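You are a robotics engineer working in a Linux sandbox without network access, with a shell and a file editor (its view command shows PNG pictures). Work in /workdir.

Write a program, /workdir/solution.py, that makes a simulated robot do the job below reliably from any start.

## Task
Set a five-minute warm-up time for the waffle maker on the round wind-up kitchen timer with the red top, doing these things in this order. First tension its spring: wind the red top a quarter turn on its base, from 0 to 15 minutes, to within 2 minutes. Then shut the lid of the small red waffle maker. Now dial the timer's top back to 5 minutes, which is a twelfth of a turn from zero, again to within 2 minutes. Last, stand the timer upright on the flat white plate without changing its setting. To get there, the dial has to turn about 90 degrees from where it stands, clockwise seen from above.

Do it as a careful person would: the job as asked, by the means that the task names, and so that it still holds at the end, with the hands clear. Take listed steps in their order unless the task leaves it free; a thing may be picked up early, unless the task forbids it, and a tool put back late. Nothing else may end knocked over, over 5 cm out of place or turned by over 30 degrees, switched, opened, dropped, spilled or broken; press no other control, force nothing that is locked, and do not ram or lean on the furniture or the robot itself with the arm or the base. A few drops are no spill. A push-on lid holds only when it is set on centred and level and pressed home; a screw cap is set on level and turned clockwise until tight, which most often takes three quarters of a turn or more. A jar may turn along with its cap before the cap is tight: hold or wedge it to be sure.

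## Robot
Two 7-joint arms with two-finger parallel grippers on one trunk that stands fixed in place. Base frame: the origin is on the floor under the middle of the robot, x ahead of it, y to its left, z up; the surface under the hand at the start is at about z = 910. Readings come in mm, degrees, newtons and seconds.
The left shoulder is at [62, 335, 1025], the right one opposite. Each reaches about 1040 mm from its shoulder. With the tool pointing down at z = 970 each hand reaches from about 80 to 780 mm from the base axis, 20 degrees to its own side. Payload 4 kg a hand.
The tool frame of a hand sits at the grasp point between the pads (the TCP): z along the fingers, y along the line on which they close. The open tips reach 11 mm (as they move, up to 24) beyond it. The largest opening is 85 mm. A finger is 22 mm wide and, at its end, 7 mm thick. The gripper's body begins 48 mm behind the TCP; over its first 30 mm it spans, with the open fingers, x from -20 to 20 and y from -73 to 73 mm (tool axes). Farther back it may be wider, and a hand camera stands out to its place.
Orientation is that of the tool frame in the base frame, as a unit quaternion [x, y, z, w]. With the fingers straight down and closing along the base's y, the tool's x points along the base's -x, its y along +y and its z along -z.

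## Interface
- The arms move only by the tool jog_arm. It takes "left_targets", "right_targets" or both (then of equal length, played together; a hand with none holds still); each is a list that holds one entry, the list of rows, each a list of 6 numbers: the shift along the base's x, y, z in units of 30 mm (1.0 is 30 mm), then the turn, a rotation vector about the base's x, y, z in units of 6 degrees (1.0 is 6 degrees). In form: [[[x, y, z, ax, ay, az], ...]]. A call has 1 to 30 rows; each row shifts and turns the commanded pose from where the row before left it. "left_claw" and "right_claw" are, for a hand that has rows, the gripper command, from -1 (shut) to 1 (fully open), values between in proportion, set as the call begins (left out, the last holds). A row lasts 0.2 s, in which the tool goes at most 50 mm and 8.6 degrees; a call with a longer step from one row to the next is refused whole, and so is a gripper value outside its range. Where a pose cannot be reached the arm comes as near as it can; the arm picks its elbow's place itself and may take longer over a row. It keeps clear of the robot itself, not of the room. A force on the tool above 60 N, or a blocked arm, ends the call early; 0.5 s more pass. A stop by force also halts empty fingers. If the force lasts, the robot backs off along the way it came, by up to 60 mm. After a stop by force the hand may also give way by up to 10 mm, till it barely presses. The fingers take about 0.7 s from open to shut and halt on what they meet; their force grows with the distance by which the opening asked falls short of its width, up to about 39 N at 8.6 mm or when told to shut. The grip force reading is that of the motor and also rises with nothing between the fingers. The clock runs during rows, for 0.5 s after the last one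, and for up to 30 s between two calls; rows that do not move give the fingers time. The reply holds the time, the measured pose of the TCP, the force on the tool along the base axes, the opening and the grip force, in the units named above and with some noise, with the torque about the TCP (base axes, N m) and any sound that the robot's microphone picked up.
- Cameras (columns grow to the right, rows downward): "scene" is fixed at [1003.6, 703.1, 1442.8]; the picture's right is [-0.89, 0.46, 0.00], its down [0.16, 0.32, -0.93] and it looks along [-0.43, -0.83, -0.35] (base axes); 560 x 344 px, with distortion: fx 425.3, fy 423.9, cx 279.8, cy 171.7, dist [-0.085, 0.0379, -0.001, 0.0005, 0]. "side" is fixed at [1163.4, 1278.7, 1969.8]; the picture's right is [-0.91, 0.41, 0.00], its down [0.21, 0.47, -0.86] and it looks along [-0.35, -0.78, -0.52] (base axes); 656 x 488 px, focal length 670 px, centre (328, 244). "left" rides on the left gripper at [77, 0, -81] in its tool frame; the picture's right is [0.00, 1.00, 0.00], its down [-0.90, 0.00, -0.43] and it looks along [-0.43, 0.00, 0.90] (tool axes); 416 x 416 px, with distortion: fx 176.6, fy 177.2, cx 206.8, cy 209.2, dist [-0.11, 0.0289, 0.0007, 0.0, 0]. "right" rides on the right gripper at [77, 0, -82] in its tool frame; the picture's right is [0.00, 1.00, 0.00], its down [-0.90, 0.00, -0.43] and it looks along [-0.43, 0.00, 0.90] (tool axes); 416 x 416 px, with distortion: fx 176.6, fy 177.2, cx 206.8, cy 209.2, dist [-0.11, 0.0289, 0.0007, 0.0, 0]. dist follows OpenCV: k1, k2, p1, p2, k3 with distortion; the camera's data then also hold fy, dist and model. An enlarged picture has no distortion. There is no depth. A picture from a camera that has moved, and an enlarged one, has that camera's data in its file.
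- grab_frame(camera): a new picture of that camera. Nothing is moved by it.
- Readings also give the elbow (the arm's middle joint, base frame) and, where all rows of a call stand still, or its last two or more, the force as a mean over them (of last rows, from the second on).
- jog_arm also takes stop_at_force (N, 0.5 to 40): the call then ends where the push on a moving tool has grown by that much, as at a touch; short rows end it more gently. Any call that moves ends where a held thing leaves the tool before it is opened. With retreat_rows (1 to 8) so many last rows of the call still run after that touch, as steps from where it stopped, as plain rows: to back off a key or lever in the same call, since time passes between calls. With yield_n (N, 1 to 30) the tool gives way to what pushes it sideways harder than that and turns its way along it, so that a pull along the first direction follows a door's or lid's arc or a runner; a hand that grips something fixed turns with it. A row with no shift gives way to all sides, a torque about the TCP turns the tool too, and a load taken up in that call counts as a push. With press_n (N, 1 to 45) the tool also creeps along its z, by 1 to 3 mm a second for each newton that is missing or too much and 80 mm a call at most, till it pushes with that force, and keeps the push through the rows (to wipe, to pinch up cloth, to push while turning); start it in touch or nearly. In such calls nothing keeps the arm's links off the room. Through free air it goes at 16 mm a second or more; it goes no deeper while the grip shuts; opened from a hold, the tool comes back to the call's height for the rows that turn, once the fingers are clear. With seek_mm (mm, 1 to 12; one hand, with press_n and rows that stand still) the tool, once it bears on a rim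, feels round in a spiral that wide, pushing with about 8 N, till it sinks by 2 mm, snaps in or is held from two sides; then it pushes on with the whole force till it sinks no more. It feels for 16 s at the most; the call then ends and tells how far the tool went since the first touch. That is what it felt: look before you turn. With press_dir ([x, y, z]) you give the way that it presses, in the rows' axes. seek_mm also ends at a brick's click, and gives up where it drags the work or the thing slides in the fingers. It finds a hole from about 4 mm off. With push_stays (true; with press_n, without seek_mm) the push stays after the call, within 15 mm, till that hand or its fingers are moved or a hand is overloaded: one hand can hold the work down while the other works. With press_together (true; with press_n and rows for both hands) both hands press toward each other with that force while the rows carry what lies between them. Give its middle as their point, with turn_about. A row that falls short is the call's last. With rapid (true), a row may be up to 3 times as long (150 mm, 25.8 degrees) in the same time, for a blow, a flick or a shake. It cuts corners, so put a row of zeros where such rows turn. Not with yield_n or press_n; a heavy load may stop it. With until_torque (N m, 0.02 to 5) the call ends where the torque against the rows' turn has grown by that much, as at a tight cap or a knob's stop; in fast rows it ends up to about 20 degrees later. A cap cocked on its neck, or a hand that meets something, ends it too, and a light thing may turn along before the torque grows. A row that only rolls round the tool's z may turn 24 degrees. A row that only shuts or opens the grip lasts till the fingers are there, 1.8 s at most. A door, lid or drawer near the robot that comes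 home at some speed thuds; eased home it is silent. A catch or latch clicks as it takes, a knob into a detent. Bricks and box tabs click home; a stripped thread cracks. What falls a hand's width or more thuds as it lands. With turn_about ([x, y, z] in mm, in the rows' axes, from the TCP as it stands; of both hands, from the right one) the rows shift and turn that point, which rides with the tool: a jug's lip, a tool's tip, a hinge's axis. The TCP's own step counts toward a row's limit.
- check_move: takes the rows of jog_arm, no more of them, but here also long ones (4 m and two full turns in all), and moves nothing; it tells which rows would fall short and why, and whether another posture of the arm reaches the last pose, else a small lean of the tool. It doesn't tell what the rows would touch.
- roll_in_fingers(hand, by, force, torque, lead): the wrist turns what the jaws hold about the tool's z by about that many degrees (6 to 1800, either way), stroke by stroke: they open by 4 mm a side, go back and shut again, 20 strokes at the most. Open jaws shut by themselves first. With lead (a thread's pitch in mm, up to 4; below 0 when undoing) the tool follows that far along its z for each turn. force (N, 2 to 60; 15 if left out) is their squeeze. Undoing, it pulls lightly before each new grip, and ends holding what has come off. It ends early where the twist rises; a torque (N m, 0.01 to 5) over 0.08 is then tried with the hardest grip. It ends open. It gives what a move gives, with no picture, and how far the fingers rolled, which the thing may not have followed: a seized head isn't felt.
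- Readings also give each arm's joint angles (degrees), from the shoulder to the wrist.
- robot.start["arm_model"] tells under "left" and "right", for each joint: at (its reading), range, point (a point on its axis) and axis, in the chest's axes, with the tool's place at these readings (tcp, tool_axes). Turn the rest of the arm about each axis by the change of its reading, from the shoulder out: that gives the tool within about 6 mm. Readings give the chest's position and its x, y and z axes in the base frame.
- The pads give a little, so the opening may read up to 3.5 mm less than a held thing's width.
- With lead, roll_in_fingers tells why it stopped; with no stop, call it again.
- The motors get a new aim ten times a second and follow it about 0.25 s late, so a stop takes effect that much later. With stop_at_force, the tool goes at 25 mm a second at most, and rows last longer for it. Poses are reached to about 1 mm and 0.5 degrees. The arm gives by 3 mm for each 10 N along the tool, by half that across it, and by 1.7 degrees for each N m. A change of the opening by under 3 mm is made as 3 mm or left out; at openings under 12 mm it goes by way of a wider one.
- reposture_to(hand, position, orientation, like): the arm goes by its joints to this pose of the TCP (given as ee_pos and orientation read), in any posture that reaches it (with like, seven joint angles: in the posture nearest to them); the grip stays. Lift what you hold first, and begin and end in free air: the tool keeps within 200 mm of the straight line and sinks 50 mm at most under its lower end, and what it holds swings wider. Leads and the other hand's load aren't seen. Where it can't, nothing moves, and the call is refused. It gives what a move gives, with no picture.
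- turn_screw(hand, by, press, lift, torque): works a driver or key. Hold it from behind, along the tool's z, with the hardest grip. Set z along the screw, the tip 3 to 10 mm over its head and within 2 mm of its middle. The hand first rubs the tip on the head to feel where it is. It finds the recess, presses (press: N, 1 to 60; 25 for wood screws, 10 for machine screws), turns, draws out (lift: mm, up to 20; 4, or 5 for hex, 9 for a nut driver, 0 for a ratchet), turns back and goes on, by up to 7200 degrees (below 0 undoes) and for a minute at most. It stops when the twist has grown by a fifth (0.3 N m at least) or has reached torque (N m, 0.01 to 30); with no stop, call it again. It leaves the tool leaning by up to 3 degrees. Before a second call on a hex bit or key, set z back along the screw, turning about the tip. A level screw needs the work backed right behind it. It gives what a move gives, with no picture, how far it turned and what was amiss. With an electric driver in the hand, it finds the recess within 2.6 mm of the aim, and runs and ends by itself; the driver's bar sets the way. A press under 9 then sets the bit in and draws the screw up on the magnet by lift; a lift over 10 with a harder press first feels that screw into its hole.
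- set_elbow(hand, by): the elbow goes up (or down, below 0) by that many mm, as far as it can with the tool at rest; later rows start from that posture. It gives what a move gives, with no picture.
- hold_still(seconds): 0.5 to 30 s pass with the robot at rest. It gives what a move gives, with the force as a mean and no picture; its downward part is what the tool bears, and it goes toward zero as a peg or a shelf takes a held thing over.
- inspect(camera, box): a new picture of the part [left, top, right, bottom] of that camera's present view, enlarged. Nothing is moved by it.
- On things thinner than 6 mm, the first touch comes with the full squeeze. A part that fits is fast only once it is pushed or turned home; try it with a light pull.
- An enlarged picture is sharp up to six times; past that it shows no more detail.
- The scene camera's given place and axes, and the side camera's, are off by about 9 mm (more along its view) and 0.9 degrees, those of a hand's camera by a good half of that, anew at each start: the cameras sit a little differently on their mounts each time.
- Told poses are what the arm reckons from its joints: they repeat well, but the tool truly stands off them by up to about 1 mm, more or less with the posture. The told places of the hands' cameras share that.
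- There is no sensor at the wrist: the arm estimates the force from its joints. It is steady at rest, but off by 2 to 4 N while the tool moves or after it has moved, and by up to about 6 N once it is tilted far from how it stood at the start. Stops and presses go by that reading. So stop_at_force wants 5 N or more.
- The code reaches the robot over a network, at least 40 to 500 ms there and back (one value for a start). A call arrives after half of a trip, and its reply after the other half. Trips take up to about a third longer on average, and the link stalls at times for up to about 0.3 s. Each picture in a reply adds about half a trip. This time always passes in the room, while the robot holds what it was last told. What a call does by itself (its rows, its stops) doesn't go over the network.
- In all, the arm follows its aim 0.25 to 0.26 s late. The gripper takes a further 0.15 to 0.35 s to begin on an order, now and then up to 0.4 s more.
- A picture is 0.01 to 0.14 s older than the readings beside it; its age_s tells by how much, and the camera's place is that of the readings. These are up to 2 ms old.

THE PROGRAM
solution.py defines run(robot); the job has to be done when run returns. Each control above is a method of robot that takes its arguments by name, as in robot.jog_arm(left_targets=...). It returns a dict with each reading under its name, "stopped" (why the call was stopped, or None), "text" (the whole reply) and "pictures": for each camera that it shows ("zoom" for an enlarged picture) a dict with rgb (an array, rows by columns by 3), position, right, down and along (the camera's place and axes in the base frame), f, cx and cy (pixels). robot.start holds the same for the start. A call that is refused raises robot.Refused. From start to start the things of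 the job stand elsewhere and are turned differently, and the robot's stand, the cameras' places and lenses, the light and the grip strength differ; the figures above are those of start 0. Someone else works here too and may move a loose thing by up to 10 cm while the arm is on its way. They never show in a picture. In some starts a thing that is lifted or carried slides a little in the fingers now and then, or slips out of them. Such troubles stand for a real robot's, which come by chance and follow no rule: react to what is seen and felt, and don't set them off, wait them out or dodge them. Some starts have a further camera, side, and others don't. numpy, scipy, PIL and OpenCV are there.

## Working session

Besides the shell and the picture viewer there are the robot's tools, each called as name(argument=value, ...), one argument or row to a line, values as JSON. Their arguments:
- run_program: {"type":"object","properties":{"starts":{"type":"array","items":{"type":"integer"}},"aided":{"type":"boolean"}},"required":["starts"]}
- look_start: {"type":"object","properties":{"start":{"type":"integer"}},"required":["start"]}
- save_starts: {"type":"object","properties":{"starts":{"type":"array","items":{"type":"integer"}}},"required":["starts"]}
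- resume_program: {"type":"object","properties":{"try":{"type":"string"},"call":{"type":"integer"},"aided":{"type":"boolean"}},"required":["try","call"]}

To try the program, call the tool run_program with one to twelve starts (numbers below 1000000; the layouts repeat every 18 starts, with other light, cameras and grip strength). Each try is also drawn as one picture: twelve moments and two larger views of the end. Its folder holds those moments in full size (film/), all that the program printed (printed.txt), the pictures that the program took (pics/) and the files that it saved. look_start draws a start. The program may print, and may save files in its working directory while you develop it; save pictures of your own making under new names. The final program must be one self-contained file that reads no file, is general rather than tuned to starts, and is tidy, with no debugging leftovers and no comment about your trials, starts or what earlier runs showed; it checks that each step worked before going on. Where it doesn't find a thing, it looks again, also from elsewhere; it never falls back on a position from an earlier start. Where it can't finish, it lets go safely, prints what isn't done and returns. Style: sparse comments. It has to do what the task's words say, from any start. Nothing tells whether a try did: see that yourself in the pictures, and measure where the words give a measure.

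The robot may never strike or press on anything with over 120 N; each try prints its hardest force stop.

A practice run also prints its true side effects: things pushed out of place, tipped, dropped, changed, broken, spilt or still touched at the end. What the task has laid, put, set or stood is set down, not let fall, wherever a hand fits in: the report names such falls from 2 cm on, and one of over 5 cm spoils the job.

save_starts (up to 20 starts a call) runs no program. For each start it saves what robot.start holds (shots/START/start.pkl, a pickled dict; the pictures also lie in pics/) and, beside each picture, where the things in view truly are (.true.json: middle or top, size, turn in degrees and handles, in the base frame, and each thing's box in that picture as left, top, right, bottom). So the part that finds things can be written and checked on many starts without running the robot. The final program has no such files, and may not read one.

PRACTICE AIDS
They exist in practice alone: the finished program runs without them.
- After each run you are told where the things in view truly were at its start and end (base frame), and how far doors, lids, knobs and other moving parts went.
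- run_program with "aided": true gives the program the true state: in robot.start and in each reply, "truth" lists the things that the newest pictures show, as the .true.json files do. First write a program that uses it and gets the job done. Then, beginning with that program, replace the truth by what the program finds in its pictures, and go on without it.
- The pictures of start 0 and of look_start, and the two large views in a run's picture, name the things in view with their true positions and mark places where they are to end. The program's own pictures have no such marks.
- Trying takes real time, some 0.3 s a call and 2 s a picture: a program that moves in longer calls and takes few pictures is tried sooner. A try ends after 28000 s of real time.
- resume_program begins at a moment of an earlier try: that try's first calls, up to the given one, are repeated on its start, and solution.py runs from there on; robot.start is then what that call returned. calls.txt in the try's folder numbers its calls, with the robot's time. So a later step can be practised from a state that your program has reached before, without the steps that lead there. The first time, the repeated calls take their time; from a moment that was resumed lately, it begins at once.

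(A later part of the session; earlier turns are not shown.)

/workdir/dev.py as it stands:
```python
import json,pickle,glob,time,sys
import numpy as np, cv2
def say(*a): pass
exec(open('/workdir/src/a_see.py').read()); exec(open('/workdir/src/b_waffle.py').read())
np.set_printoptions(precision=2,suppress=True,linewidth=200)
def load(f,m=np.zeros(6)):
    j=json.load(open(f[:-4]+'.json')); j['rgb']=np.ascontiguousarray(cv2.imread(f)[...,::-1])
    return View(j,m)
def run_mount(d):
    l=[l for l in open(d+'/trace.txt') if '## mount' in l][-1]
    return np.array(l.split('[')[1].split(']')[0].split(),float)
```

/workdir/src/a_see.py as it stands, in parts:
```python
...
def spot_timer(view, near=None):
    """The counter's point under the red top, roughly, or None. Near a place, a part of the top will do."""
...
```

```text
start 218: the program ran to its end; ended at 223 s after 149 calls; force stops 0; side effects: none; picture: runs/017_start218/film.png
truly, at the start (base frame, mm): dial middle [341.0, -233.0, 958.0], turned to 0.0 degrees (shut 0.0, open 355.0); waffle maker lid middle [901.0, -85.0, 1036.0], turned to 114.0 degrees (shut 0.0, open 114.0); kitchen timer middle [341.0, -233.0, 927.0], turned 23.0 degrees; side plate middle [289.0, 184.0, 920.0], turned -3.0 degrees; cereal bowl middle [515.0, 227.0, 962.0], turned -90.0 degrees; sweetener bottle cap middle [468.0, -165.0, 917.0], turned -90.0 degrees; cinnamon shaker flap middle [670.0, -35.0, 1073.0], turned to 88.0 degrees (shut 0.0, open 110.0); teaspoon measure middle [545.0, -13.0, 935.0], turned 166.0 degrees; half teaspoon measure middle [570.0, 7.0, 933.0], turned 160.0 degrees; cinnamon shaker cap middle [670.0, -36.0, 1047.0], turned -124.0 degrees; tablespoon measure middle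 [581.0, 35.0, 938.0], turned 173.0 degrees; amber sweetener bottle middle [599.0, -57.0, 976.0], turned -90.0 degrees; blender button middle [525.0, -382.0, 969.0], slid to -0.0 (shut 0.0, open 3.0); mixing beaker middle [685.0, 99.0, 1023.0], turned 84.0 degrees; cinnamon shaker middle [670.0, -36.0, 990.0], turned -124.0 degrees; cream cheese slice middle [699.0, 97.0, 989.0]
truly, at the end (base frame, mm): dial middle [291.0, 184.0, 964.0], turned to 29.1 degrees (shut 0.0, open 355.0); waffle maker lid middle [855.0, 9.0, 1002.0], turned to -0.0 degrees (shut 0.0, open 114.0); kitchen timer middle [291.0, 184.0, 933.0], turned 23.0 degrees; side plate middle [289.0, 184.0, 920.0], turned -3.0 degrees; cereal bowl middle [515.0, 227.0, 962.0], turned -90.0 degrees; teaspoon measure middle [545.0, -13.0, 935.0], turned 166.0 degrees; half teaspoon measure middle [570.0, 7.0, 933.0], turned 160.0 degrees; tablespoon measure middle [581.0, 35.0, 938.0], turned 173.0 degrees; amber sweetener bottle middle [599.0, -57.0, 976.0], turned -90.0 degrees; cinnamon shaker flap middle [670.0, -35.0, 1073.0], turned to 88.0 degrees (shut 0.0, open 110.0); mixing beaker middle [685.0, 99.0, 1023.0], turned 84.0 degrees; cinnamon shaker cap middle [670.0, -36.0, 1047.0], turned -124.0 degrees; sweetener bottle cap middle [468.0, -165.0, 917.0], turned -90.0 degrees; cream cheese slice middle [699.0, 97.0, 989.0]; cream cheese lump middle [684.0, 95.0, 958.0]; cinnamon shaker middle [670.0, -36.0, 990.0], turned -124.0 degrees
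truly, parts that move: dial turns from 0 (shut) to 355 (open) degrees: 0 at the start, 0 to 95.3 on the way, 29.1 at the end; waffle maker lid turns from 0 (shut) to 114 (open) degrees: 114 at the start, -0 to 114 on the way, -0 at the end; cinnamon shaker flap turns from 0 (shut) to 110 (open) degrees: 88 at the start, 88 to 88 on the way, 88 at the end; blender button slides from 0 (shut) to 3 (open) mm: -0 at the start, -0 to -0 on the way, -0 at the end; cutlery drawer slides from 0 (shut) to 360 (open) mm: 0 at the start, 0 to 0 on the way, 0 at the end; salt mill button slides from 0 (shut) to 3 (open) mm: -0 at the start, -0 to -0 on the way, -0 at the end; pepper mill button slides from 0 (shut) to 3 (open) mm: -0 at the start, -0 to -0 on the way, -0 at the end; waffle maker dial turns from 0 (shut) to 90 (open) degrees: 0 at the start, 0 to 0 on the way, 0 at the end
Done: the lid is shut and the timer stands on the plate at 4.9 minutes.

start 219: the program ran to its end; ended at 258 s after 150 calls; force stops 0; side effects: none; picture: runs/017_start219/film.png
truly, at the start (base frame, mm): dial middle [424.0, -306.0, 958.0], turned to 0.0 degrees (shut 0.0, open 355.0); waffle maker lid middle [951.0, -35.0, 1036.0], turned to 114.0 degrees (shut 0.0, open 114.0); kitchen timer middle [424.0, -306.0, 927.0], turned -94.0 degrees; side plate middle [349.0, 19.0, 920.0], turned 28.0 degrees; sweetener bottle cap middle [518.0, -115.0, 917.0], turned -90.0 degrees; teaspoon measure middle [595.0, 37.0, 935.0], turned 166.0 degrees; cereal bowl middle [565.0, 277.0, 962.0], turned -90.0 degrees; blender button middle [575.0, -332.0, 969.0], slid to -0.0 (shut 0.0, open 3.0); cinnamon shaker flap middle [720.0, 15.0, 1073.0], turned to 88.0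 degrees (shut 0.0, open 110.0); half teaspoon measure middle [620.0, 57.0, 933.0], turned 160.0 degrees; amber sweetener bottle middle [649.0, -7.0, 976.0], turned -90.0 degrees; cinnamon shaker cap middle [721.0, 14.0, 1047.0], turned -124.0 degrees; tablespoon measure middle [631.0, 85.0, 938.0], turned 173.0 degrees; stick blender middle [575.0, -441.0, 940.0], turned -90.0 degrees; cinnamon shaker middle [721.0, 14.0, 990.0], turned -124.0 degrees; mixing beaker middle [735.0, 149.0, 1023.0], turned 84.0 degrees
truly, at the end (base frame, mm): dial middle [350.0, 19.0, 964.0], turned to 25.8 degrees (shut 0.0, open 355.0); waffle maker lid middle [905.0, 60.0, 1002.0], turned to -0.0 degrees (shut 0.0, open 114.0); kitchen timer middle [350.0, 19.0, 933.0], turned -98.0 degrees; side plate middle [349.0, 19.0, 920.0], turned 28.0 degrees; sweetener bottle cap middle [518.0, -115.0, 917.0], turned -90.0 degrees; teaspoon measure middle [595.0, 37.0, 935.0], turned 166.0 degrees; amber sweetener bottle middle [649.0, -7.0, 976.0], turned -90.0 degrees; half teaspoon measure middle [620.0, 57.0, 933.0], turned 160.0 degrees; cereal bowl middle [565.0, 277.0, 962.0], turned -90.0 degrees; tablespoon measure middle [631.0, 85.0, 938.0], turned 173.0 degrees; cinnamon shaker flap middle [720.0, 15.0, 1073.0], turned to 88.0 degrees (shut 0.0, open 110.0)
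truly, parts that move: dial turns from 0 (shut) to 355 (open) degrees: 0 at the start, 0 to 94.1 on the way, 25.8 at the end; waffle maker lid turns from 0 (shut) to 114 (open) degrees: 114 at the start, -0 to 114 on the way, -0 at the end; blender button slides from 0 (shut) to 3 (open) mm: -0 at the start, -0 to -0 on the way, -0 at the end; cinnamon shaker flap turns from 0 (shut) to 110 (open) degrees: 88 at the start, 88 to 88 on the way, 88 at the end; left gadget drawer slides from 0 (shut) to 360 (open) mm: 0 at the start, 0 to 0 on the way, 0 at the end; salt mill button slides from 0 (shut) to 3 (open) mm: -0 at the start, -0 to -0 on the way, -0 at the end; pepper mill button slides from 0 (shut) to 3 (open) mm: -0 at the start, -0 to -0 on the way, -0 at the end; waffle maker dial turns from 0 (shut) to 90 (open) degrees: 0 at the start, 0 to 0 on the way, 0 at the end
Done: the lid is shut and the timer stands on the plate at 4.3 minutes.

start 220: the program ran to its end; ended at 273 s after 153 calls; force stops 0; side effects: none; picture: runs/017_start220/film.png
truly, at the start (base frame, mm): dial middle [426.0, -249.0, 958.0], turned to 0.0 degrees (shut 0.0, open 355.0); waffle maker lid middle [901.0, -85.0, 1036.0], turned to 114.0 degrees (shut 0.0, open 114.0); kitchen timer middle [426.0, -249.0, 927.0], turned -136.0 degrees; side plate middle [336.0, 32.0, 920.0], turned 160.0 degrees; sweetener bottle cap middle [468.0, -165.0, 917.0], turned -90.0 degrees; cereal bowl middle [515.0, 227.0, 962.0], turned -90.0 degrees; cinnamon shaker flap middle [670.0, -35.0, 1073.0], turned to 88.0 degrees (shut 0.0, open 110.0); teaspoon measure middle [545.0, -13.0, 935.0], turned 166.0 degrees; half teaspoon measure middle [570.0, 7.0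, 933.0], turned 160.0 degrees; cinnamon shaker cap middle [670.0, -36.0, 1047.0], turned -124.0 degrees; amber sweetener bottle middle [599.0, -57.0, 976.0], turned -90.0 degrees; tablespoon measure middle [581.0, 35.0, 938.0], turned 173.0 degrees; blender button middle [525.0, -382.0, 969.0], slid to -0.0 (shut 0.0, open 3.0); mixing beaker middle [685.0, 99.0, 1023.0], turned 84.0 degrees; cinnamon shaker middle [670.0, -36.0, 990.0], turned -124.0 degrees; cream cheese slice middle [699.0, 97.0, 989.0]
truly, at the end (base frame, mm): dial middle [338.0, 32.0, 964.0], turned to 29.2 degrees (shut 0.0, open 355.0); waffle maker lid middle [855.0, 10.0, 1002.0], turned to -0.0 degrees (shut 0.0, open 114.0); kitchen timer middle [338.0, 32.0, 933.0], turned -137.0 degrees; side plate middle [336.0, 32.0, 920.0], turned 160.0 degrees; cereal bowl middle [515.0, 227.0, 962.0], turned -90.0 degrees; teaspoon measure middle [545.0, -13.0, 935.0], turned 166.0 degrees; half teaspoon measure middle [570.0, 7.0, 933.0], turned 160.0 degrees; tablespoon measure middle [581.0, 35.0, 938.0], turned 173.0 degrees; amber sweetener bottle middle [599.0, -57.0, 976.0], turned -90.0 degrees; sweetener bottle cap middle [468.0, -165.0, 917.0], turned -90.0 degrees; cinnamon shaker flap middle [670.0, -35.0, 1073.0], turned to 88.0 degrees (shut 0.0, open 110.0); cinnamon shaker cap middle [670.0, -36.0, 1047.0], turned -124.0 degrees; mixing beaker middle [685.0, 99.0, 1023.0], turned 84.0 degrees; cinnamon shaker middle [670.0, -36.0, 990.0], turned -124.0 degrees; cutlery drawer middle [396.0, 15.0, 758.0], slid to 0.0 (shut 0.0, open 360.0); cream cheese slice middle [699.0, 97.0, 989.0]
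truly, parts that move: dial turns from 0 (shut) to 355 (open) degrees: 0 at the start, 0 to 95.4 on the way, 29.2 at the end; waffle maker lid turns from 0 (shut) to 114 (open) degrees: 114 at the start, -0 to 114 on the way, -0 at the end; cinnamon shaker flap turns from 0 (shut) to 110 (open) degrees: 88 at the start, 88 to 88 on the way, 88 at the end; blender button slides from 0 (shut) to 3 (open) mm: -0 at the start, -0 to -0 on the way, -0 at the end; salt mill button slides from 0 (shut) to 3 (open) mm: -0 at the start, -0 to -0 on the way, -0 at the end; pepper mill button slides from 0 (shut) to 3 (open) mm: -0 at the start, -0 to -0 on the way, -0 at the end; waffle maker dial turns from 0 (shut) to 90 (open) degrees: 0 at the start, 0 to 0 on the way, 0 at the end; mint box lid turns from 0 (shut) to 100 (open) degrees: -0 at the start, -0 to -0 on the way, -0 at the end
Done: the lid is shut and the timer stands on the plate at 4.9 minutes.

start 221: the program ran to its end; ended at 216 s after 149 calls; force stops 0; side effects: none; picture: runs/017_start221/film.png
truly, at the start (base frame, mm): dial middle [390.0, -253.0, 958.0], turned to 0.0 degrees (shut 0.0, open 355.0); waffle maker lid middle [901.0, -135.0, 1036.0], turned to 114.0 degrees (shut 0.0, open 114.0); kitchen timer middle [390.0, -253.0, 927.0], turned 175.0 degrees; side plate middle [364.0, -41.0, 920.0], turned -170.0 degrees; cereal bowl middle [515.0, 177.0, 962.0], turned -90.0 degrees; sweetener bottle cap middle [468.0, -215.0, 917.0], turned -90.0 degrees; cinnamon shaker flap middle [670.0, -85.0, 1073.0], turned to 88.0 degrees (shut 0.0, open 110.0); teaspoon measure middle [545.0, -63.0, 935.0], turned 166.0 degrees; half teaspoon measure middle [570.0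, -43.0, 933.0], turned 160.0 degrees; cinnamon shaker cap middle [670.0, -86.0, 1047.0], turned -124.0 degrees; tablespoon measure middle [581.0, -15.0, 938.0], turned 173.0 degrees; amber sweetener bottle middle [599.0, -107.0, 976.0], turned -90.0 degrees; mixing beaker middle [685.0, 49.0, 1023.0], turned 84.0 degrees; cream cheese slice middle [699.0, 47.0, 989.0]; cinnamon shaker middle [670.0, -86.0, 990.0], turned -124.0 degrees; blender button middle [525.0, -432.0, 969.0], slid to -0.0 (shut 0.0, open 3.0)
truly, at the end (base frame, mm): dial middle [366.0, -41.0, 964.0], turned to 30.5 degrees (shut 0.0, open 355.0); waffle maker lid middle [856.0, -40.0, 1002.0], turned to -0.0 degrees (shut 0.0, open 114.0); kitchen timer middle [366.0, -41.0, 933.0], turned 175.0 degrees; side plate middle [364.0, -41.0, 920.0], turned -170.0 degrees; cereal bowl middle [515.0, 177.0, 962.0], turned -90.0 degrees; teaspoon measure middle [545.0, -63.0, 935.0], turned 166.0 degrees; half teaspoon measure middle [570.0, -43.0, 933.0], turned 160.0 degrees; cinnamon shaker flap middle [670.0, -85.0, 1073.0], turned to 88.0 degrees (shut 0.0, open 110.0); amber sweetener bottle middle [599.0, -107.0, 976.0], turned -90.0 degrees; tablespoon measure middle [581.0, -15.0, 938.0], turned 173.0 degrees; cinnamon shaker cap middle [670.0, -86.0, 1047.0], turned -124.0 degrees; mixing beaker middle [685.0, 49.0, 1023.0], turned 84.0 degrees; sweetener bottle cap middle [468.0, -215.0, 917.0], turned -90.0 degrees; cinnamon shaker middle [670.0, -86.0, 990.0], turned -124.0 degrees; cream cheese slice middle [699.0, 47.0, 989.0]; cream cheese lump middle [684.0, 45.0, 958.0]
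truly, parts that move: dial turns from 0 (shut) to 355 (open) degrees: 0 at the start, 0 to 95 on the way, 30.5 at the end; waffle maker lid turns from 0 (shut) to 114 (open) degrees: 114 at the start, -0 to 114 on the way, -0 at the end; cinnamon shaker flap turns from 0 (shut) to 110 (open) degrees: 88 at the start, 88 to 88 on the way, 88 at the end; blender button slides from 0 (shut) to 3 (open) mm: -0 at the start, -0 to -0 on the way, -0 at the end; pepper mill button slides from 0 (shut) to 3 (open) mm: -0 at the start, -0 to -0 on the way, -0 at the end; salt mill button slides from 0 (shut) to 3 (open) mm: -0 at the start, -0 to -0 on the way, -0 at the end; waffle maker dial turns from 0 (shut) to 90 (open) degrees: 0 at the start, 0 to 0 on the way, 0 at the end; mint box lid turns from 0 (shut) to 100 (open) degrees: -0 at the start, -0 to -0 on the way, -0 at the end
Done: the lid is shut and the timer stands on the plate at 5.1 minutes.

start 222: the program ran to its end; ended at 230 s after 150 calls; force stops 0; side effects: none; picture: runs/017_start222/film.png
truly, at the start (base frame, mm): dial middle [352.0, -401.0, 958.0], turned to 0.0 degrees (shut 0.0, open 355.0); waffle maker lid middle [901.0, -135.0, 1036.0], turned to 114.0 degrees (shut 0.0, open 114.0); kitchen timer middle [352.0, -401.0, 927.0], turned -113.0 degrees; side plate middle [292.0, -147.0, 920.0], turned 122.0 degrees; cereal bowl middle [515.0, 177.0, 962.0], turned -90.0 degrees; sweetener bottle cap middle [468.0, -215.0, 917.0], turned -90.0 degrees; blender button middle [525.0, -432.0, 969.0], slid to -0.0 (shut 0.0, open 3.0); cinnamon shaker flap middle [670.0, -85.0, 1073.0], turned to 88.0 degrees (shut 0.0, open 110.0); teaspoon measure middle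 [545.0, -63.0, 935.0], turned 166.0 degrees; half teaspoon measure middle [570.0, -43.0, 933.0], turned 160.0 degrees; cinnamon shaker cap middle [670.0, -86.0, 1047.0], turned -124.0 degrees; tablespoon measure middle [581.0, -15.0, 938.0], turned 173.0 degrees; amber sweetener bottle middle [599.0, -107.0, 976.0], turned -90.0 degrees; stick blender middle [525.0, -541.0, 940.0], turned -90.0 degrees; mixing beaker middle [685.0, 49.0, 1023.0], turned 84.0 degrees; cream cheese slice middle [699.0, 47.0, 989.0]
truly, at the end (base frame, mm): dial middle [293.0, -145.0, 964.0], turned to 29.9 degrees (shut 0.0, open 355.0); waffle maker lid middle [855.0, -40.0, 1002.0], turned to -0.0 degrees (shut 0.0, open 114.0); kitchen timer middle [293.0, -145.0, 933.0], turned -114.0 degrees; side plate middle [292.0, -147.0, 920.0], turned 122.0 degrees; sweetener bottle cap middle [468.0, -215.0, 917.0], turned -90.0 degrees; teaspoon measure middle [545.0, -63.0, 935.0], turned 166.0 degrees; amber sweetener bottle middle [599.0, -107.0, 976.0], turned -90.0 degrees; half teaspoon measure middle [570.0, -43.0, 933.0], turned 160.0 degrees; cinnamon shaker flap middle [670.0, -85.0, 1073.0], turned to 88.0 degrees (shut 0.0, open 110.0)
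truly, parts that move: dial turns from 0 (shut) to 355 (open) degrees: 0 at the start, 0 to 94.3 on the way, 29.9 at the end; waffle maker lid turns from 0 (shut) to 114 (open) degrees: 114 at the start, -0 to 114 on the way, -0 at the end; blender button slides from 0 (shut) to 3 (open) mm: -0 at the start, -0 to -0 on the way, -0 at the end; cinnamon shaker flap turns from 0 (shut) to 110 (open) degrees: 88 at the start, 88 to 88 on the way, 88 at the end; salt mill button slides from 0 (shut) to 3 (open) mm: -0 at the start, -0 to -0 on the way, -0 at the end; pepper mill button slides from 0 (shut) to 3 (open) mm: -0 at the start, -0 to -0 on the way, -0 at the end; waffle maker dial turns from 0 (shut) to 90 (open) degrees: 0 at the start, 0 to 0 on the way, 0 at the end; mint box lid turns from 0 (shut) to 100 (open) degrees: -0 at the start, -0 to -0 on the way, -0 at the end
Done: the lid is shut and the timer stands on the plate at 5.0 minutes.
```

View /workdir/runs/017_start213/film.png

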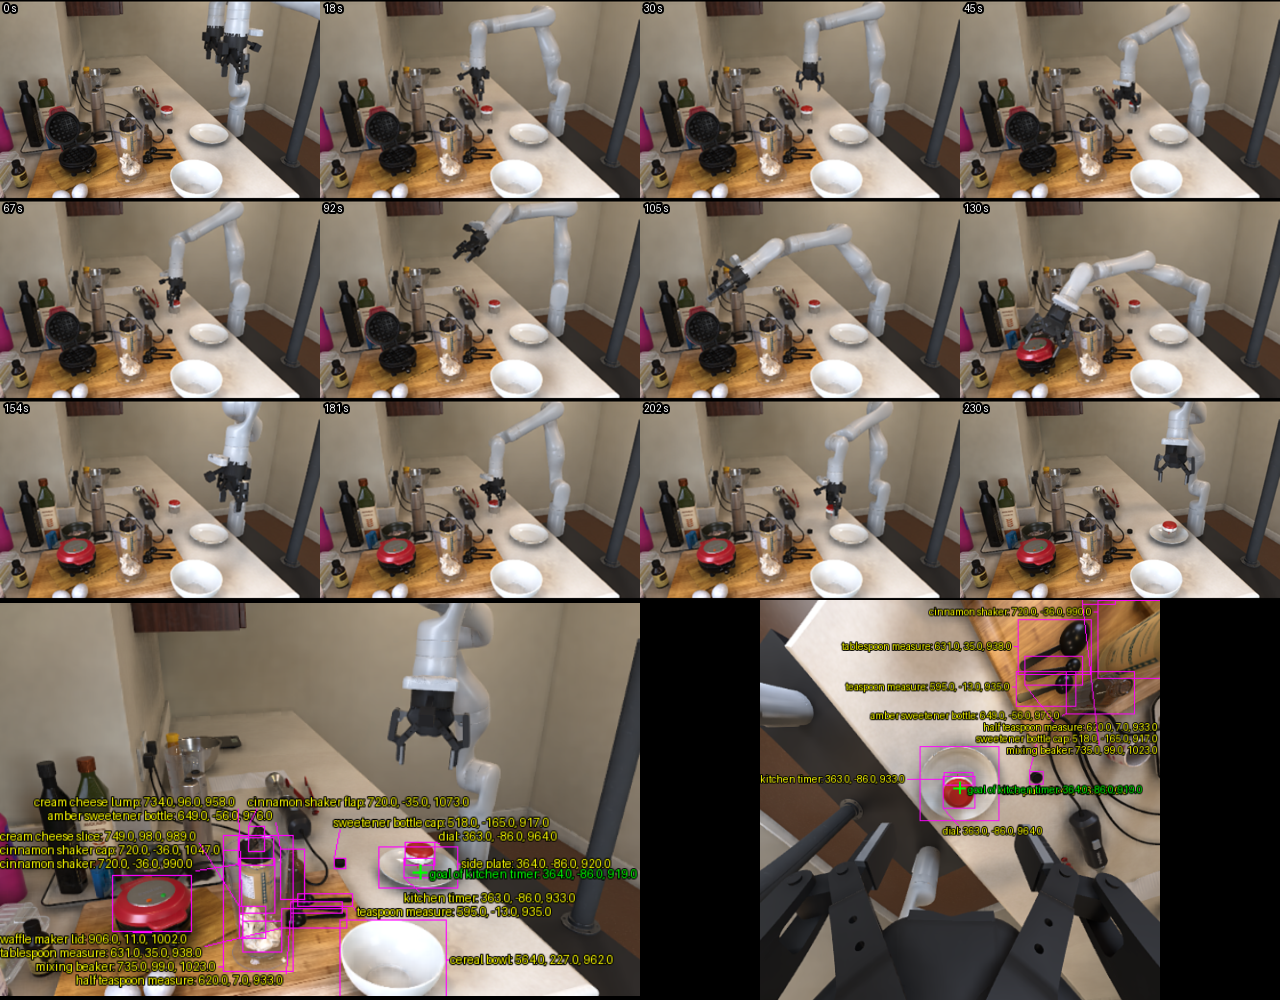

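```bash
cd /workdir; cat > t13.py <<'E'
import json,glob,sys,os
import numpy as np, cv2
from dev import *
# where the timer is seen and where the hand is, picture by picture
for d in sys.argv[1:]:
    print(d); out=[]
    for f in sorted(glob.glob(d+'/pics/*_right.png')):
        v=load(f); ax=v.axes
        y=ax[:,0]; z=-0.43*ax[:,1]+0.903*ax[:,2]; x=np.cross(y,z)
        tcp=v.eye-77*x+82*z
        if z[2]>-0.99: out.append(os.path.basename(f)[:3]+':w'); continue
        s=spot_timer(v) if tcp[2]>1005 else None
        out.append('%s:h%d%s'%(os.path.basename(f)[:3],tcp[2]-910,'(%d,%d)'%tuple(s[:2]) if s is not None else '[%d,%d]'%tuple(tcp[:2]) if tcp[2]<=1005 else '-'))
    print('  '+' '.join(out))
E
python t13.py runs/017_start2{12,13,15,20} runs/016_start2{01,05,11}
```

```text
runs/017_start212
  000:h312(384,-336) 003:h312(384,-334) 008:h133(380,-332) 014:h134(388,-332) 019:h133(382,-340) 024:h218(384,-332) 029:h133(382,-340) 034:h105(384,-332) 040:h57[383,-335] 050:h133(384,-340) 057:w 061:w 064:w 069:w 076:w 100:w 105:w 111:h238- 114:h238(386,-322) 118:h134(384,-340) 122:h103(440,-284) 127:h103(446,-280) 132:h56[442,-281] 142:h133(440,-286) 146:h104(444,-280) 153:h40[441,-281] 158:h76[328,-98] 163:h77[260,10] 167:h49[260,11] 174:h148(260,12) 178:h149(262,12) 183:h140(262,10)
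runs/017_start213
  000:h312(472,-312) 003:h312(470,-312) 009:h133(478,-302) 014:h133(498,-308) 017:h133(498,-308) 023:h133(482,-324) 027:h133(482,-324) 032:h218(496,-310) 036:h133(490,-300) 041:h103(490,-304) 047:h56[485,-312] 054:h111(430,-364) 058:h111(428,-366) 064:h56[421,-375] 074:h133(428,-364) 080:w 084:w 087:w 092:w 099:w 122:w 127:w 133:h239- 136:h238(432,-368) 140:h133(428,-364) 144:h103(434,-378) 151:h55[423,-375] 160:h133(428,-364) 164:h102(434,-374) 170:h41[423,-376] 175:h77[387,-213] 180:h77[360,-86] 184:h47[360,-85] 191:h148(366,-80) 195:h148(368,-88) 200:h140(362,-78)
runs/017_start215
  000:h312(314,-238) 003:h312(314,-238) 007:h134(320,-236) 012:h134(324,-242) 017:h134(314,-244) 022:h218(324,-242) 026:h134(322,-236) 031:h103(362,-190) 035:h103(362,-190) 041:h56[356,-190] 052:h133(362,-186) 058:w 062:w 066:w 071:w 078:w 102:w 106:w 113:h238(366,-192) 116:h238(364,-192) 120:h133(362,-188) 124:h104(362,-196) 130:h56[358,-190] 139:h133(362,-186) 144:h104(362,-194) 149:h40[359,-191] 155:h76[298,79] 159:h77[271,205] 164:h47[271,205] 171:h148(272,204) 175:h148(270,202) 179:h140(274,202)
runs/017_start220
  000:h312(422,-244) 004:h312(422,-244) 007:h133(428,-242) 013:h133(430,-252) 020:h133(420,-252) 025:h218(432,-252) 031:h133(426,-242) 036:h105(432,-248) 044:h57[425,-247] 056:h133(428,-242) 062:w 066:w 070:w 074:w 081:w 104:w 109:w 115:h238- 118:h238(434,-252) 122:h134(428,-242) 126:h104(430,-254) 132:h56[426,-246] 141:h133(428,-240) 146:h104(432,-250) 152:h41[426,-246] 157:h77[376,-92] 162:h79[336,32] 166:h47[337,32] 173:h148(340,28) 177:h148(338,26) 182:h140(344,34)
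runs/016_start201
  000:h311(422,-314) 003:h311(424,-314) 007:h134(416,-310) 012:h134(424,-300) 018:h133(430,-310) 023:h219(424,-298) 028:h134(420,-312) 033:h103(418,-302) 039:h57[424,-306] 049:h133(420,-312) 055:w 059:w 063:w 067:w 073:w 097:w 102:w 108:h238- 111:h238(424,-296) 115:h132(420,-312) 119:h103(428,-300) 125:h56[425,-306] 135:h133(420,-312) 139:h104(424,-300) 145:h41[424,-306] 155:h148(404,-190) 159:h148(410,-192) 164:h238(406,-186) 167:h238(406,-188) 170:h133(404,-204) 175:h102(406,-190) 181:h41[407,-197] 187:h77[383,-108] 191:h78[350,18] 195:h47[350,18] 202:h148(344,24) 206:h149(350,26) 211:h141(350,10)
runs/016_start205
  000:h312(440,-264) 003:h312(440,-264) 007:h133(430,-258) 012:h133(438,-242) 018:h133(448,-258) 023:h218(438,-242) 029:h133(432,-262) 034:h103(428,-248) 040:h56[438,-253] 050:h133(434,-262) 056:w 060:w 064:w 068:w 074:w 098:w 103:w 109:h239- 112:h238(438,-244) 116:h134(434,-262) 120:h104(444,-244) 126:h56[440,-252] 133:h111(400,-192) 137:h111(402,-192) 142:h56[398,-201] 152:h133(392,-210) 156:h104(396,-192) 162:h42[398,-201] 167:h77[358,-31] 172:h77[327,95] 176:h48[328,95] 183:h148(316,102) 187:h149(330,106) 192:h141(328,80)
runs/016_start211
  000:h312(374,-280) 004:h312(374,-280) 007:h134(368,-280) 013:h133(372,-278) 018:h133(372,-284) 023:h218(368,-278) 028:h133(368,-282) 033:h103(368,-280) 044:h111(330,-232) 049:h111(328,-228) 056:h57[330,-230] 067:h133(328,-230) 073:w 077:w 081:w 086:w 093:w 116:w 121:w 127:h238(326,-220) 130:h238(328,-224) 134:h134(328,-230) 138:h103(330,-228) 144:h56[330,-231] 153:h133(328,-232) 158:h102(330,-228) 164:h41[330,-230] 173:h148(328,-226) 177:h148(332,-226) 181:h239(326,-218) 185:h239(328,-222) 188:h132(328,-228) 193:h104(328,-226) 199:h56[330,-228] 208:h133(328,-230) 213:h104(330,-226) 218:h41[330,-228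] 223:h78[301,-26] 228:h82[282,101] 232:h54[282,102] 238:h149(276,102) 243:h149(280,106) 248:h139(284,98)
```

run_program(
  starts=[1303,1304,1305,1306,1307,1308,1309,50014,50032,77777,90001,424242],
)

```text
start 1303: the program ran to its end; ended at 246 s after 153 calls; force stops 0; side effects: none; picture: runs/018_start1303/film.png
truly, at the start (base frame, mm): dial middle [438.0, -252.0, 958.0], turned to 0.0 degrees (shut 0.0, open 355.0); waffle maker lid middle [901.0, -85.0, 1036.0], turned to 114.0 degrees (shut 0.0, open 114.0); kitchen timer middle [438.0, -252.0, 927.0], turned -133.0 degrees; side plate middle [325.0, 97.0, 920.0], turned 12.0 degrees; cereal bowl middle [515.0, 227.0, 962.0], turned -90.0 degrees; sweetener bottle cap middle [468.0, -165.0, 917.0], turned -90.0 degrees; blender button middle [525.0, -382.0, 969.0], slid to -0.0 (shut 0.0, open 3.0); teaspoon measure middle [545.0, -13.0, 935.0], turned 166.0 degrees; cinnamon shaker flap middle [670.0, -35.0, 1073.0], turned to 88.0 degrees (shut 0.0, open 110.0); half teaspoon measure middle [570.0, 7.0, 933.0], turned 160.0 degrees; tablespoon measure middle [581.0, 35.0, 938.0], turned 173.0 degrees; cinnamon shaker cap middle [670.0, -36.0, 1047.0], turned -124.0 degrees; amber sweetener bottle middle [599.0, -57.0, 976.0], turned -90.0 degrees; mixing beaker middle [685.0, 99.0, 1023.0], turned 84.0 degrees; cream cheese slice middle [699.0, 97.0, 989.0]; stick blender middle [525.0, -491.0, 940.0], turned -90.0 degrees
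truly, at the end (base frame, mm): dial middle [327.0, 98.0, 964.0], turned to 32.6 degrees (shut 0.0, open 355.0); waffle maker lid middle [855.0, 9.0, 1002.0], turned to -0.0 degrees (shut 0.0, open 114.0); kitchen timer middle [327.0, 98.0, 933.0], turned -135.0 degrees; side plate middle [325.0, 97.0, 920.0], turned 12.0 degrees; cereal bowl middle [515.0, 227.0, 962.0], turned -90.0 degrees; teaspoon measure middle [545.0, -13.0, 935.0], turned 166.0 degrees; half teaspoon measure middle [570.0, 7.0, 933.0], turned 160.0 degrees; tablespoon measure middle [581.0, 35.0, 938.0], turned 173.0 degrees; amber sweetener bottle middle [599.0, -57.0, 976.0], turned -90.0 degrees; cinnamon shaker flap middle [670.0, -35.0, 1073.0], turned to 88.0 degrees (shut 0.0, open 110.0); mixing beaker middle [685.0, 99.0, 1023.0], turned 84.0 degrees; sweetener bottle cap middle [468.0, -165.0, 917.0], turned -90.0 degrees
truly, parts that move: dial turns from 0 (shut) to 355 (open) degrees: 0 at the start, 0 to 95.2 on the way, 32.6 at the end; waffle maker lid turns from 0 (shut) to 114 (open) degrees: 114 at the start, -0 to 114 on the way, -0 at the end; blender button slides from 0 (shut) to 3 (open) mm: -0 at the start, -0 to -0 on the way, -0 at the end; cinnamon shaker flap turns from 0 (shut) to 110 (open) degrees: 88 at the start, 88 to 88 on the way, 88 at the end; salt mill button slides from 0 (shut) to 3 (open) mm: -0 at the start, -0 to -0 on the way, -0 at the end; pepper mill button slides from 0 (shut) to 3 (open) mm: -0 at the start, -0 to -0 on the way, -0 at the end; waffle maker dial turns from 0 (shut) to 90 (open) degrees: 0 at the start, 0 to 0 on the way, 0 at the end; mint box lid turns from 0 (shut) to 100 (open) degrees: -0 at the start, -0 to -0 on the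 way, -0 at the end
Done: the lid is shut and the timer stands on the plate at 5.5 minutes.

start 1304: the program ran to its end; ended at 230 s after 182 calls; force stops 0; side effects: none; picture: runs/018_start1304/film.png
truly, at the start (base frame, mm): dial middle [280.0, -181.0, 958.0], turned to 0.0 degrees (shut 0.0, open 355.0); waffle maker lid middle [901.0, -35.0, 1036.0], turned to 114.0 degrees (shut 0.0, open 114.0); kitchen timer middle [280.0, -181.0, 927.0], turned 52.0 degrees; side plate middle [358.0, 61.0, 920.0], turned 96.0 degrees; cereal bowl middle [515.0, 277.0, 962.0], turned -90.0 degrees; sweetener bottle cap middle [468.0, -115.0, 917.0], turned -90.0 degrees; blender button middle [525.0, -332.0, 969.0], slid to -0.0 (shut 0.0, open 3.0); teaspoon measure middle [545.0, 37.0, 935.0], turned 166.0 degrees; cinnamon shaker flap middle [670.0, 15.0, 1073.0], turned to 88.0 degrees (shut 0.0, open 110.0); half teaspoon measure middle [570.0, 57.0, 933.0], turned 160.0 degrees; tablespoon measure middle [581.0, 85.0, 938.0], turned 173.0 degrees; stick blender middle [525.0, -441.0, 940.0], turned -90.0 degrees; amber sweetener bottle middle [599.0, -7.0, 976.0], turned -90.0 degrees; cinnamon shaker cap middle [671.0, 14.0, 1047.0], turned -124.0 degrees; mixing beaker middle [685.0, 149.0, 1023.0], turned 84.0 degrees; cream cheese slice middle [699.0, 147.0, 989.0]
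truly, at the end (base frame, mm): dial middle [359.0, 63.0, 964.0], turned to 26.4 degrees (shut 0.0, open 355.0); waffle maker lid middle [855.0, 59.0, 1002.0], turned to -0.0 degrees (shut 0.0, open 114.0); kitchen timer middle [359.0, 63.0, 933.0], turned 49.0 degrees; side plate middle [358.0, 61.0, 920.0], turned 96.0 degrees; cinnamon shaker flap middle [670.0, 15.0, 1073.0], turned to 88.0 degrees (shut 0.0, open 110.0); amber sweetener bottle middle [599.0, -7.0, 976.0], turned -90.0 degrees; teaspoon measure middle [545.0, 37.0, 935.0], turned 166.0 degrees; cinnamon shaker cap middle [671.0, 14.0, 1047.0], turned -124.0 degrees; sweetener bottle cap middle [468.0, -115.0, 917.0], turned -90.0 degrees; half teaspoon measure middle [570.0, 57.0, 933.0], turned 160.0 degrees; tablespoon measure middle [581.0, 85.0, 938.0], turned 173.0 degrees; cinnamon shaker middle [671.0, 14.0, 990.0], turned -124.0 degrees; cereal bowl middle [515.0, 277.0, 962.0], turned -90.0 degrees; mixing beaker middle [685.0, 149.0, 1023.0], turned 84.0 degrees; cream cheese slice middle [699.0, 147.0, 989.0]; cream cheese lump middle [684.0, 145.0, 958.0]
truly, parts that move: dial turns from 0 (shut) to 355 (open) degrees: 0 at the start, 0 to 93.9 on the way, 26.4 at the end; waffle maker lid turns from 0 (shut) to 114 (open) degrees: 114 at the start, -0 to 114 on the way, -0 at the end; blender button slides from 0 (shut) to 3 (open) mm: -0 at the start, -0 to -0 on the way, -0 at the end; cinnamon shaker flap turns from 0 (shut) to 110 (open) degrees: 88 at the start, 88 to 88 on the way, 88 at the end; cutlery drawer slides from 0 (shut) to 360 (open) mm: 0 at the start, 0 to 0 on the way, 0 at the end; salt mill button slides from 0 (shut) to 3 (open) mm: -0 at the start, -0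 to -0 on the way, -0 at the end; pepper mill button slides from 0 (shut) to 3 (open) mm: -0 at the start, -0 to -0 on the way, -0 at the end; waffle maker dial turns from 0 (shut) to 90 (open) degrees: 0 at the start, 0 to 0 on the way, 0 at the end
Done: the lid is shut and the timer stands on the plate at 4.4 minutes.

start 1305: the program ran to its end; ended at 233 s after 157 calls; force stops 0; side effects: none; picture: runs/018_start1305/film.png
truly, at the start (base frame, mm): dial middle [341.0, -377.0, 958.0], turned to 0.0 degrees (shut 0.0, open 355.0); waffle maker lid middle [901.0, -85.0, 1036.0], turned to 114.0 degrees (shut 0.0, open 114.0); kitchen timer middle [341.0, -377.0, 927.0], turned -11.0 degrees; side plate middle [285.0, 198.0, 920.0], turned -89.0 degrees; cereal bowl middle [515.0, 227.0, 962.0], turned -90.0 degrees; sweetener bottle cap middle [468.0, -165.0, 917.0], turned -90.0 degrees; teaspoon measure middle [545.0, -13.0, 935.0], turned 166.0 degrees; blender button middle [525.0, -382.0, 969.0], slid to -0.0 (shut 0.0, open 3.0); cinnamon shaker flap middle [670.0, -35.0, 1073.0], turned to 88.0 degrees (shut 0.0, open 110.0); half teaspoon measure middle [570.0, 7.0, 933.0], turned 160.0 degrees; tablespoon measure middle [581.0, 35.0, 938.0], turned 173.0 degrees; cinnamon shaker cap middle [670.0, -36.0, 1047.0], turned -124.0 degrees; amber sweetener bottle middle [599.0, -57.0, 976.0], turned -90.0 degrees; mixing beaker middle [685.0, 99.0, 1023.0], turned 84.0 degrees; stick blender middle [525.0, -491.0, 940.0], turned -90.0 degrees; cream cheese slice middle [699.0, 97.0, 989.0]
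truly, at the end (base frame, mm): dial middle [286.0, 198.0, 964.0], turned to 29.6 degrees (shut 0.0, open 355.0); waffle maker lid middle [855.0, 10.0, 1002.0], turned to -0.0 degrees (shut 0.0, open 114.0); kitchen timer middle [286.0, 198.0, 933.0], turned -15.0 degrees; side plate middle [285.0, 198.0, 920.0], turned -89.0 degrees; cereal bowl middle [515.0, 227.0, 962.0], turned -90.0 degrees; teaspoon measure middle [545.0, -13.0, 935.0], turned 166.0 degrees; half teaspoon measure middle [570.0, 7.0, 933.0], turned 160.0 degrees; tablespoon measure middle [581.0, 35.0, 938.0], turned 173.0 degrees; amber sweetener bottle middle [599.0, -57.0, 976.0], turned -90.0 degrees; cinnamon shaker flap middle [670.0, -35.0, 1073.0], turned to 88.0 degrees (shut 0.0, open 110.0); mixing beaker middle [685.0, 99.0, 1023.0], turned 84.0 degrees; cinnamon shaker cap middle [670.0, -36.0, 1047.0], turned -124.0 degrees; sweetener bottle cap middle [468.0, -165.0, 917.0], turned -90.0 degrees
truly, parts that move: dial turns from 0 (shut) to 355 (open) degrees: 0 at the start, 0 to 93.8 on the way, 29.6 at the end; waffle maker lid turns from 0 (shut) to 114 (open) degrees: 114 at the start, -0 to 114 on the way, -0 at the end; blender button slides from 0 (shut) to 3 (open) mm: -0 at the start, -0 to -0 on the way, -0 at the end; cinnamon shaker flap turns from 0 (shut) to 110 (open) degrees: 88 at the start, 88 to 88 on the way, 88 at the end; left gadget drawer slides from 0 (shut) to 360 (open) mm: 0 at the start, 0 to 0 on the way, 0 at the end; salt mill button slides from 0 (shut) to 3 (open) mm: -0 at the start, -0 to -0 on the way, -0 at the end; pepper mill button slides from 0 (shut) to 3 (open) mm: -0 at the start, -0 to -0 on the way, -0 at the end; waffle maker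 dial turns from 0 (shut) to 90 (open) degrees: 0 at the start, 0 to 0 on the way, 0 at the end
Done: the lid is shut and the timer stands on the plate at 4.9 minutes.

start 1306: the program ran to its end; ended at 256 s after 150 calls; force stops 0; side effects: none; picture: runs/018_start1306/film.png
truly, at the start (base frame, mm): dial middle [415.0, -26.0, 958.0], turned to 0.0 degrees (shut 0.0, open 355.0); waffle maker lid middle [901.0, -85.0, 1036.0], turned to 114.0 degrees (shut 0.0, open 114.0); kitchen timer middle [415.0, -26.0, 927.0], turned 67.0 degrees; side plate middle [305.0, 166.0, 920.0], turned 116.0 degrees; sweetener bottle cap middle [468.0, -165.0, 917.0], turned -90.0 degrees; cereal bowl middle [515.0, 227.0, 962.0], turned -90.0 degrees; cinnamon shaker flap middle [670.0, -35.0, 1073.0], turned to 88.0 degrees (shut 0.0, open 110.0); amber sweetener bottle middle [599.0, -57.0, 976.0], turned -90.0 degrees; teaspoon measure middle [545.0, -13.0, 935.0], turned 166.0 degrees; cinnamon shaker cap middle [670.0, -36.0, 1047.0], turned -124.0 degrees; half teaspoon measure middle [570.0, 7.0, 933.0], turned 160.0 degrees; cinnamon shaker middle [670.0, -36.0, 990.0], turned -124.0 degrees; tablespoon measure middle [581.0, 35.0, 938.0], turned 173.0 degrees; blender button middle [525.0, -382.0, 969.0], slid to -0.0 (shut 0.0, open 3.0); berry cup middle [653.0, -205.0, 938.0], turned -90.0 degrees; mixing beaker middle [685.0, 99.0, 1023.0], turned 84.0 degrees
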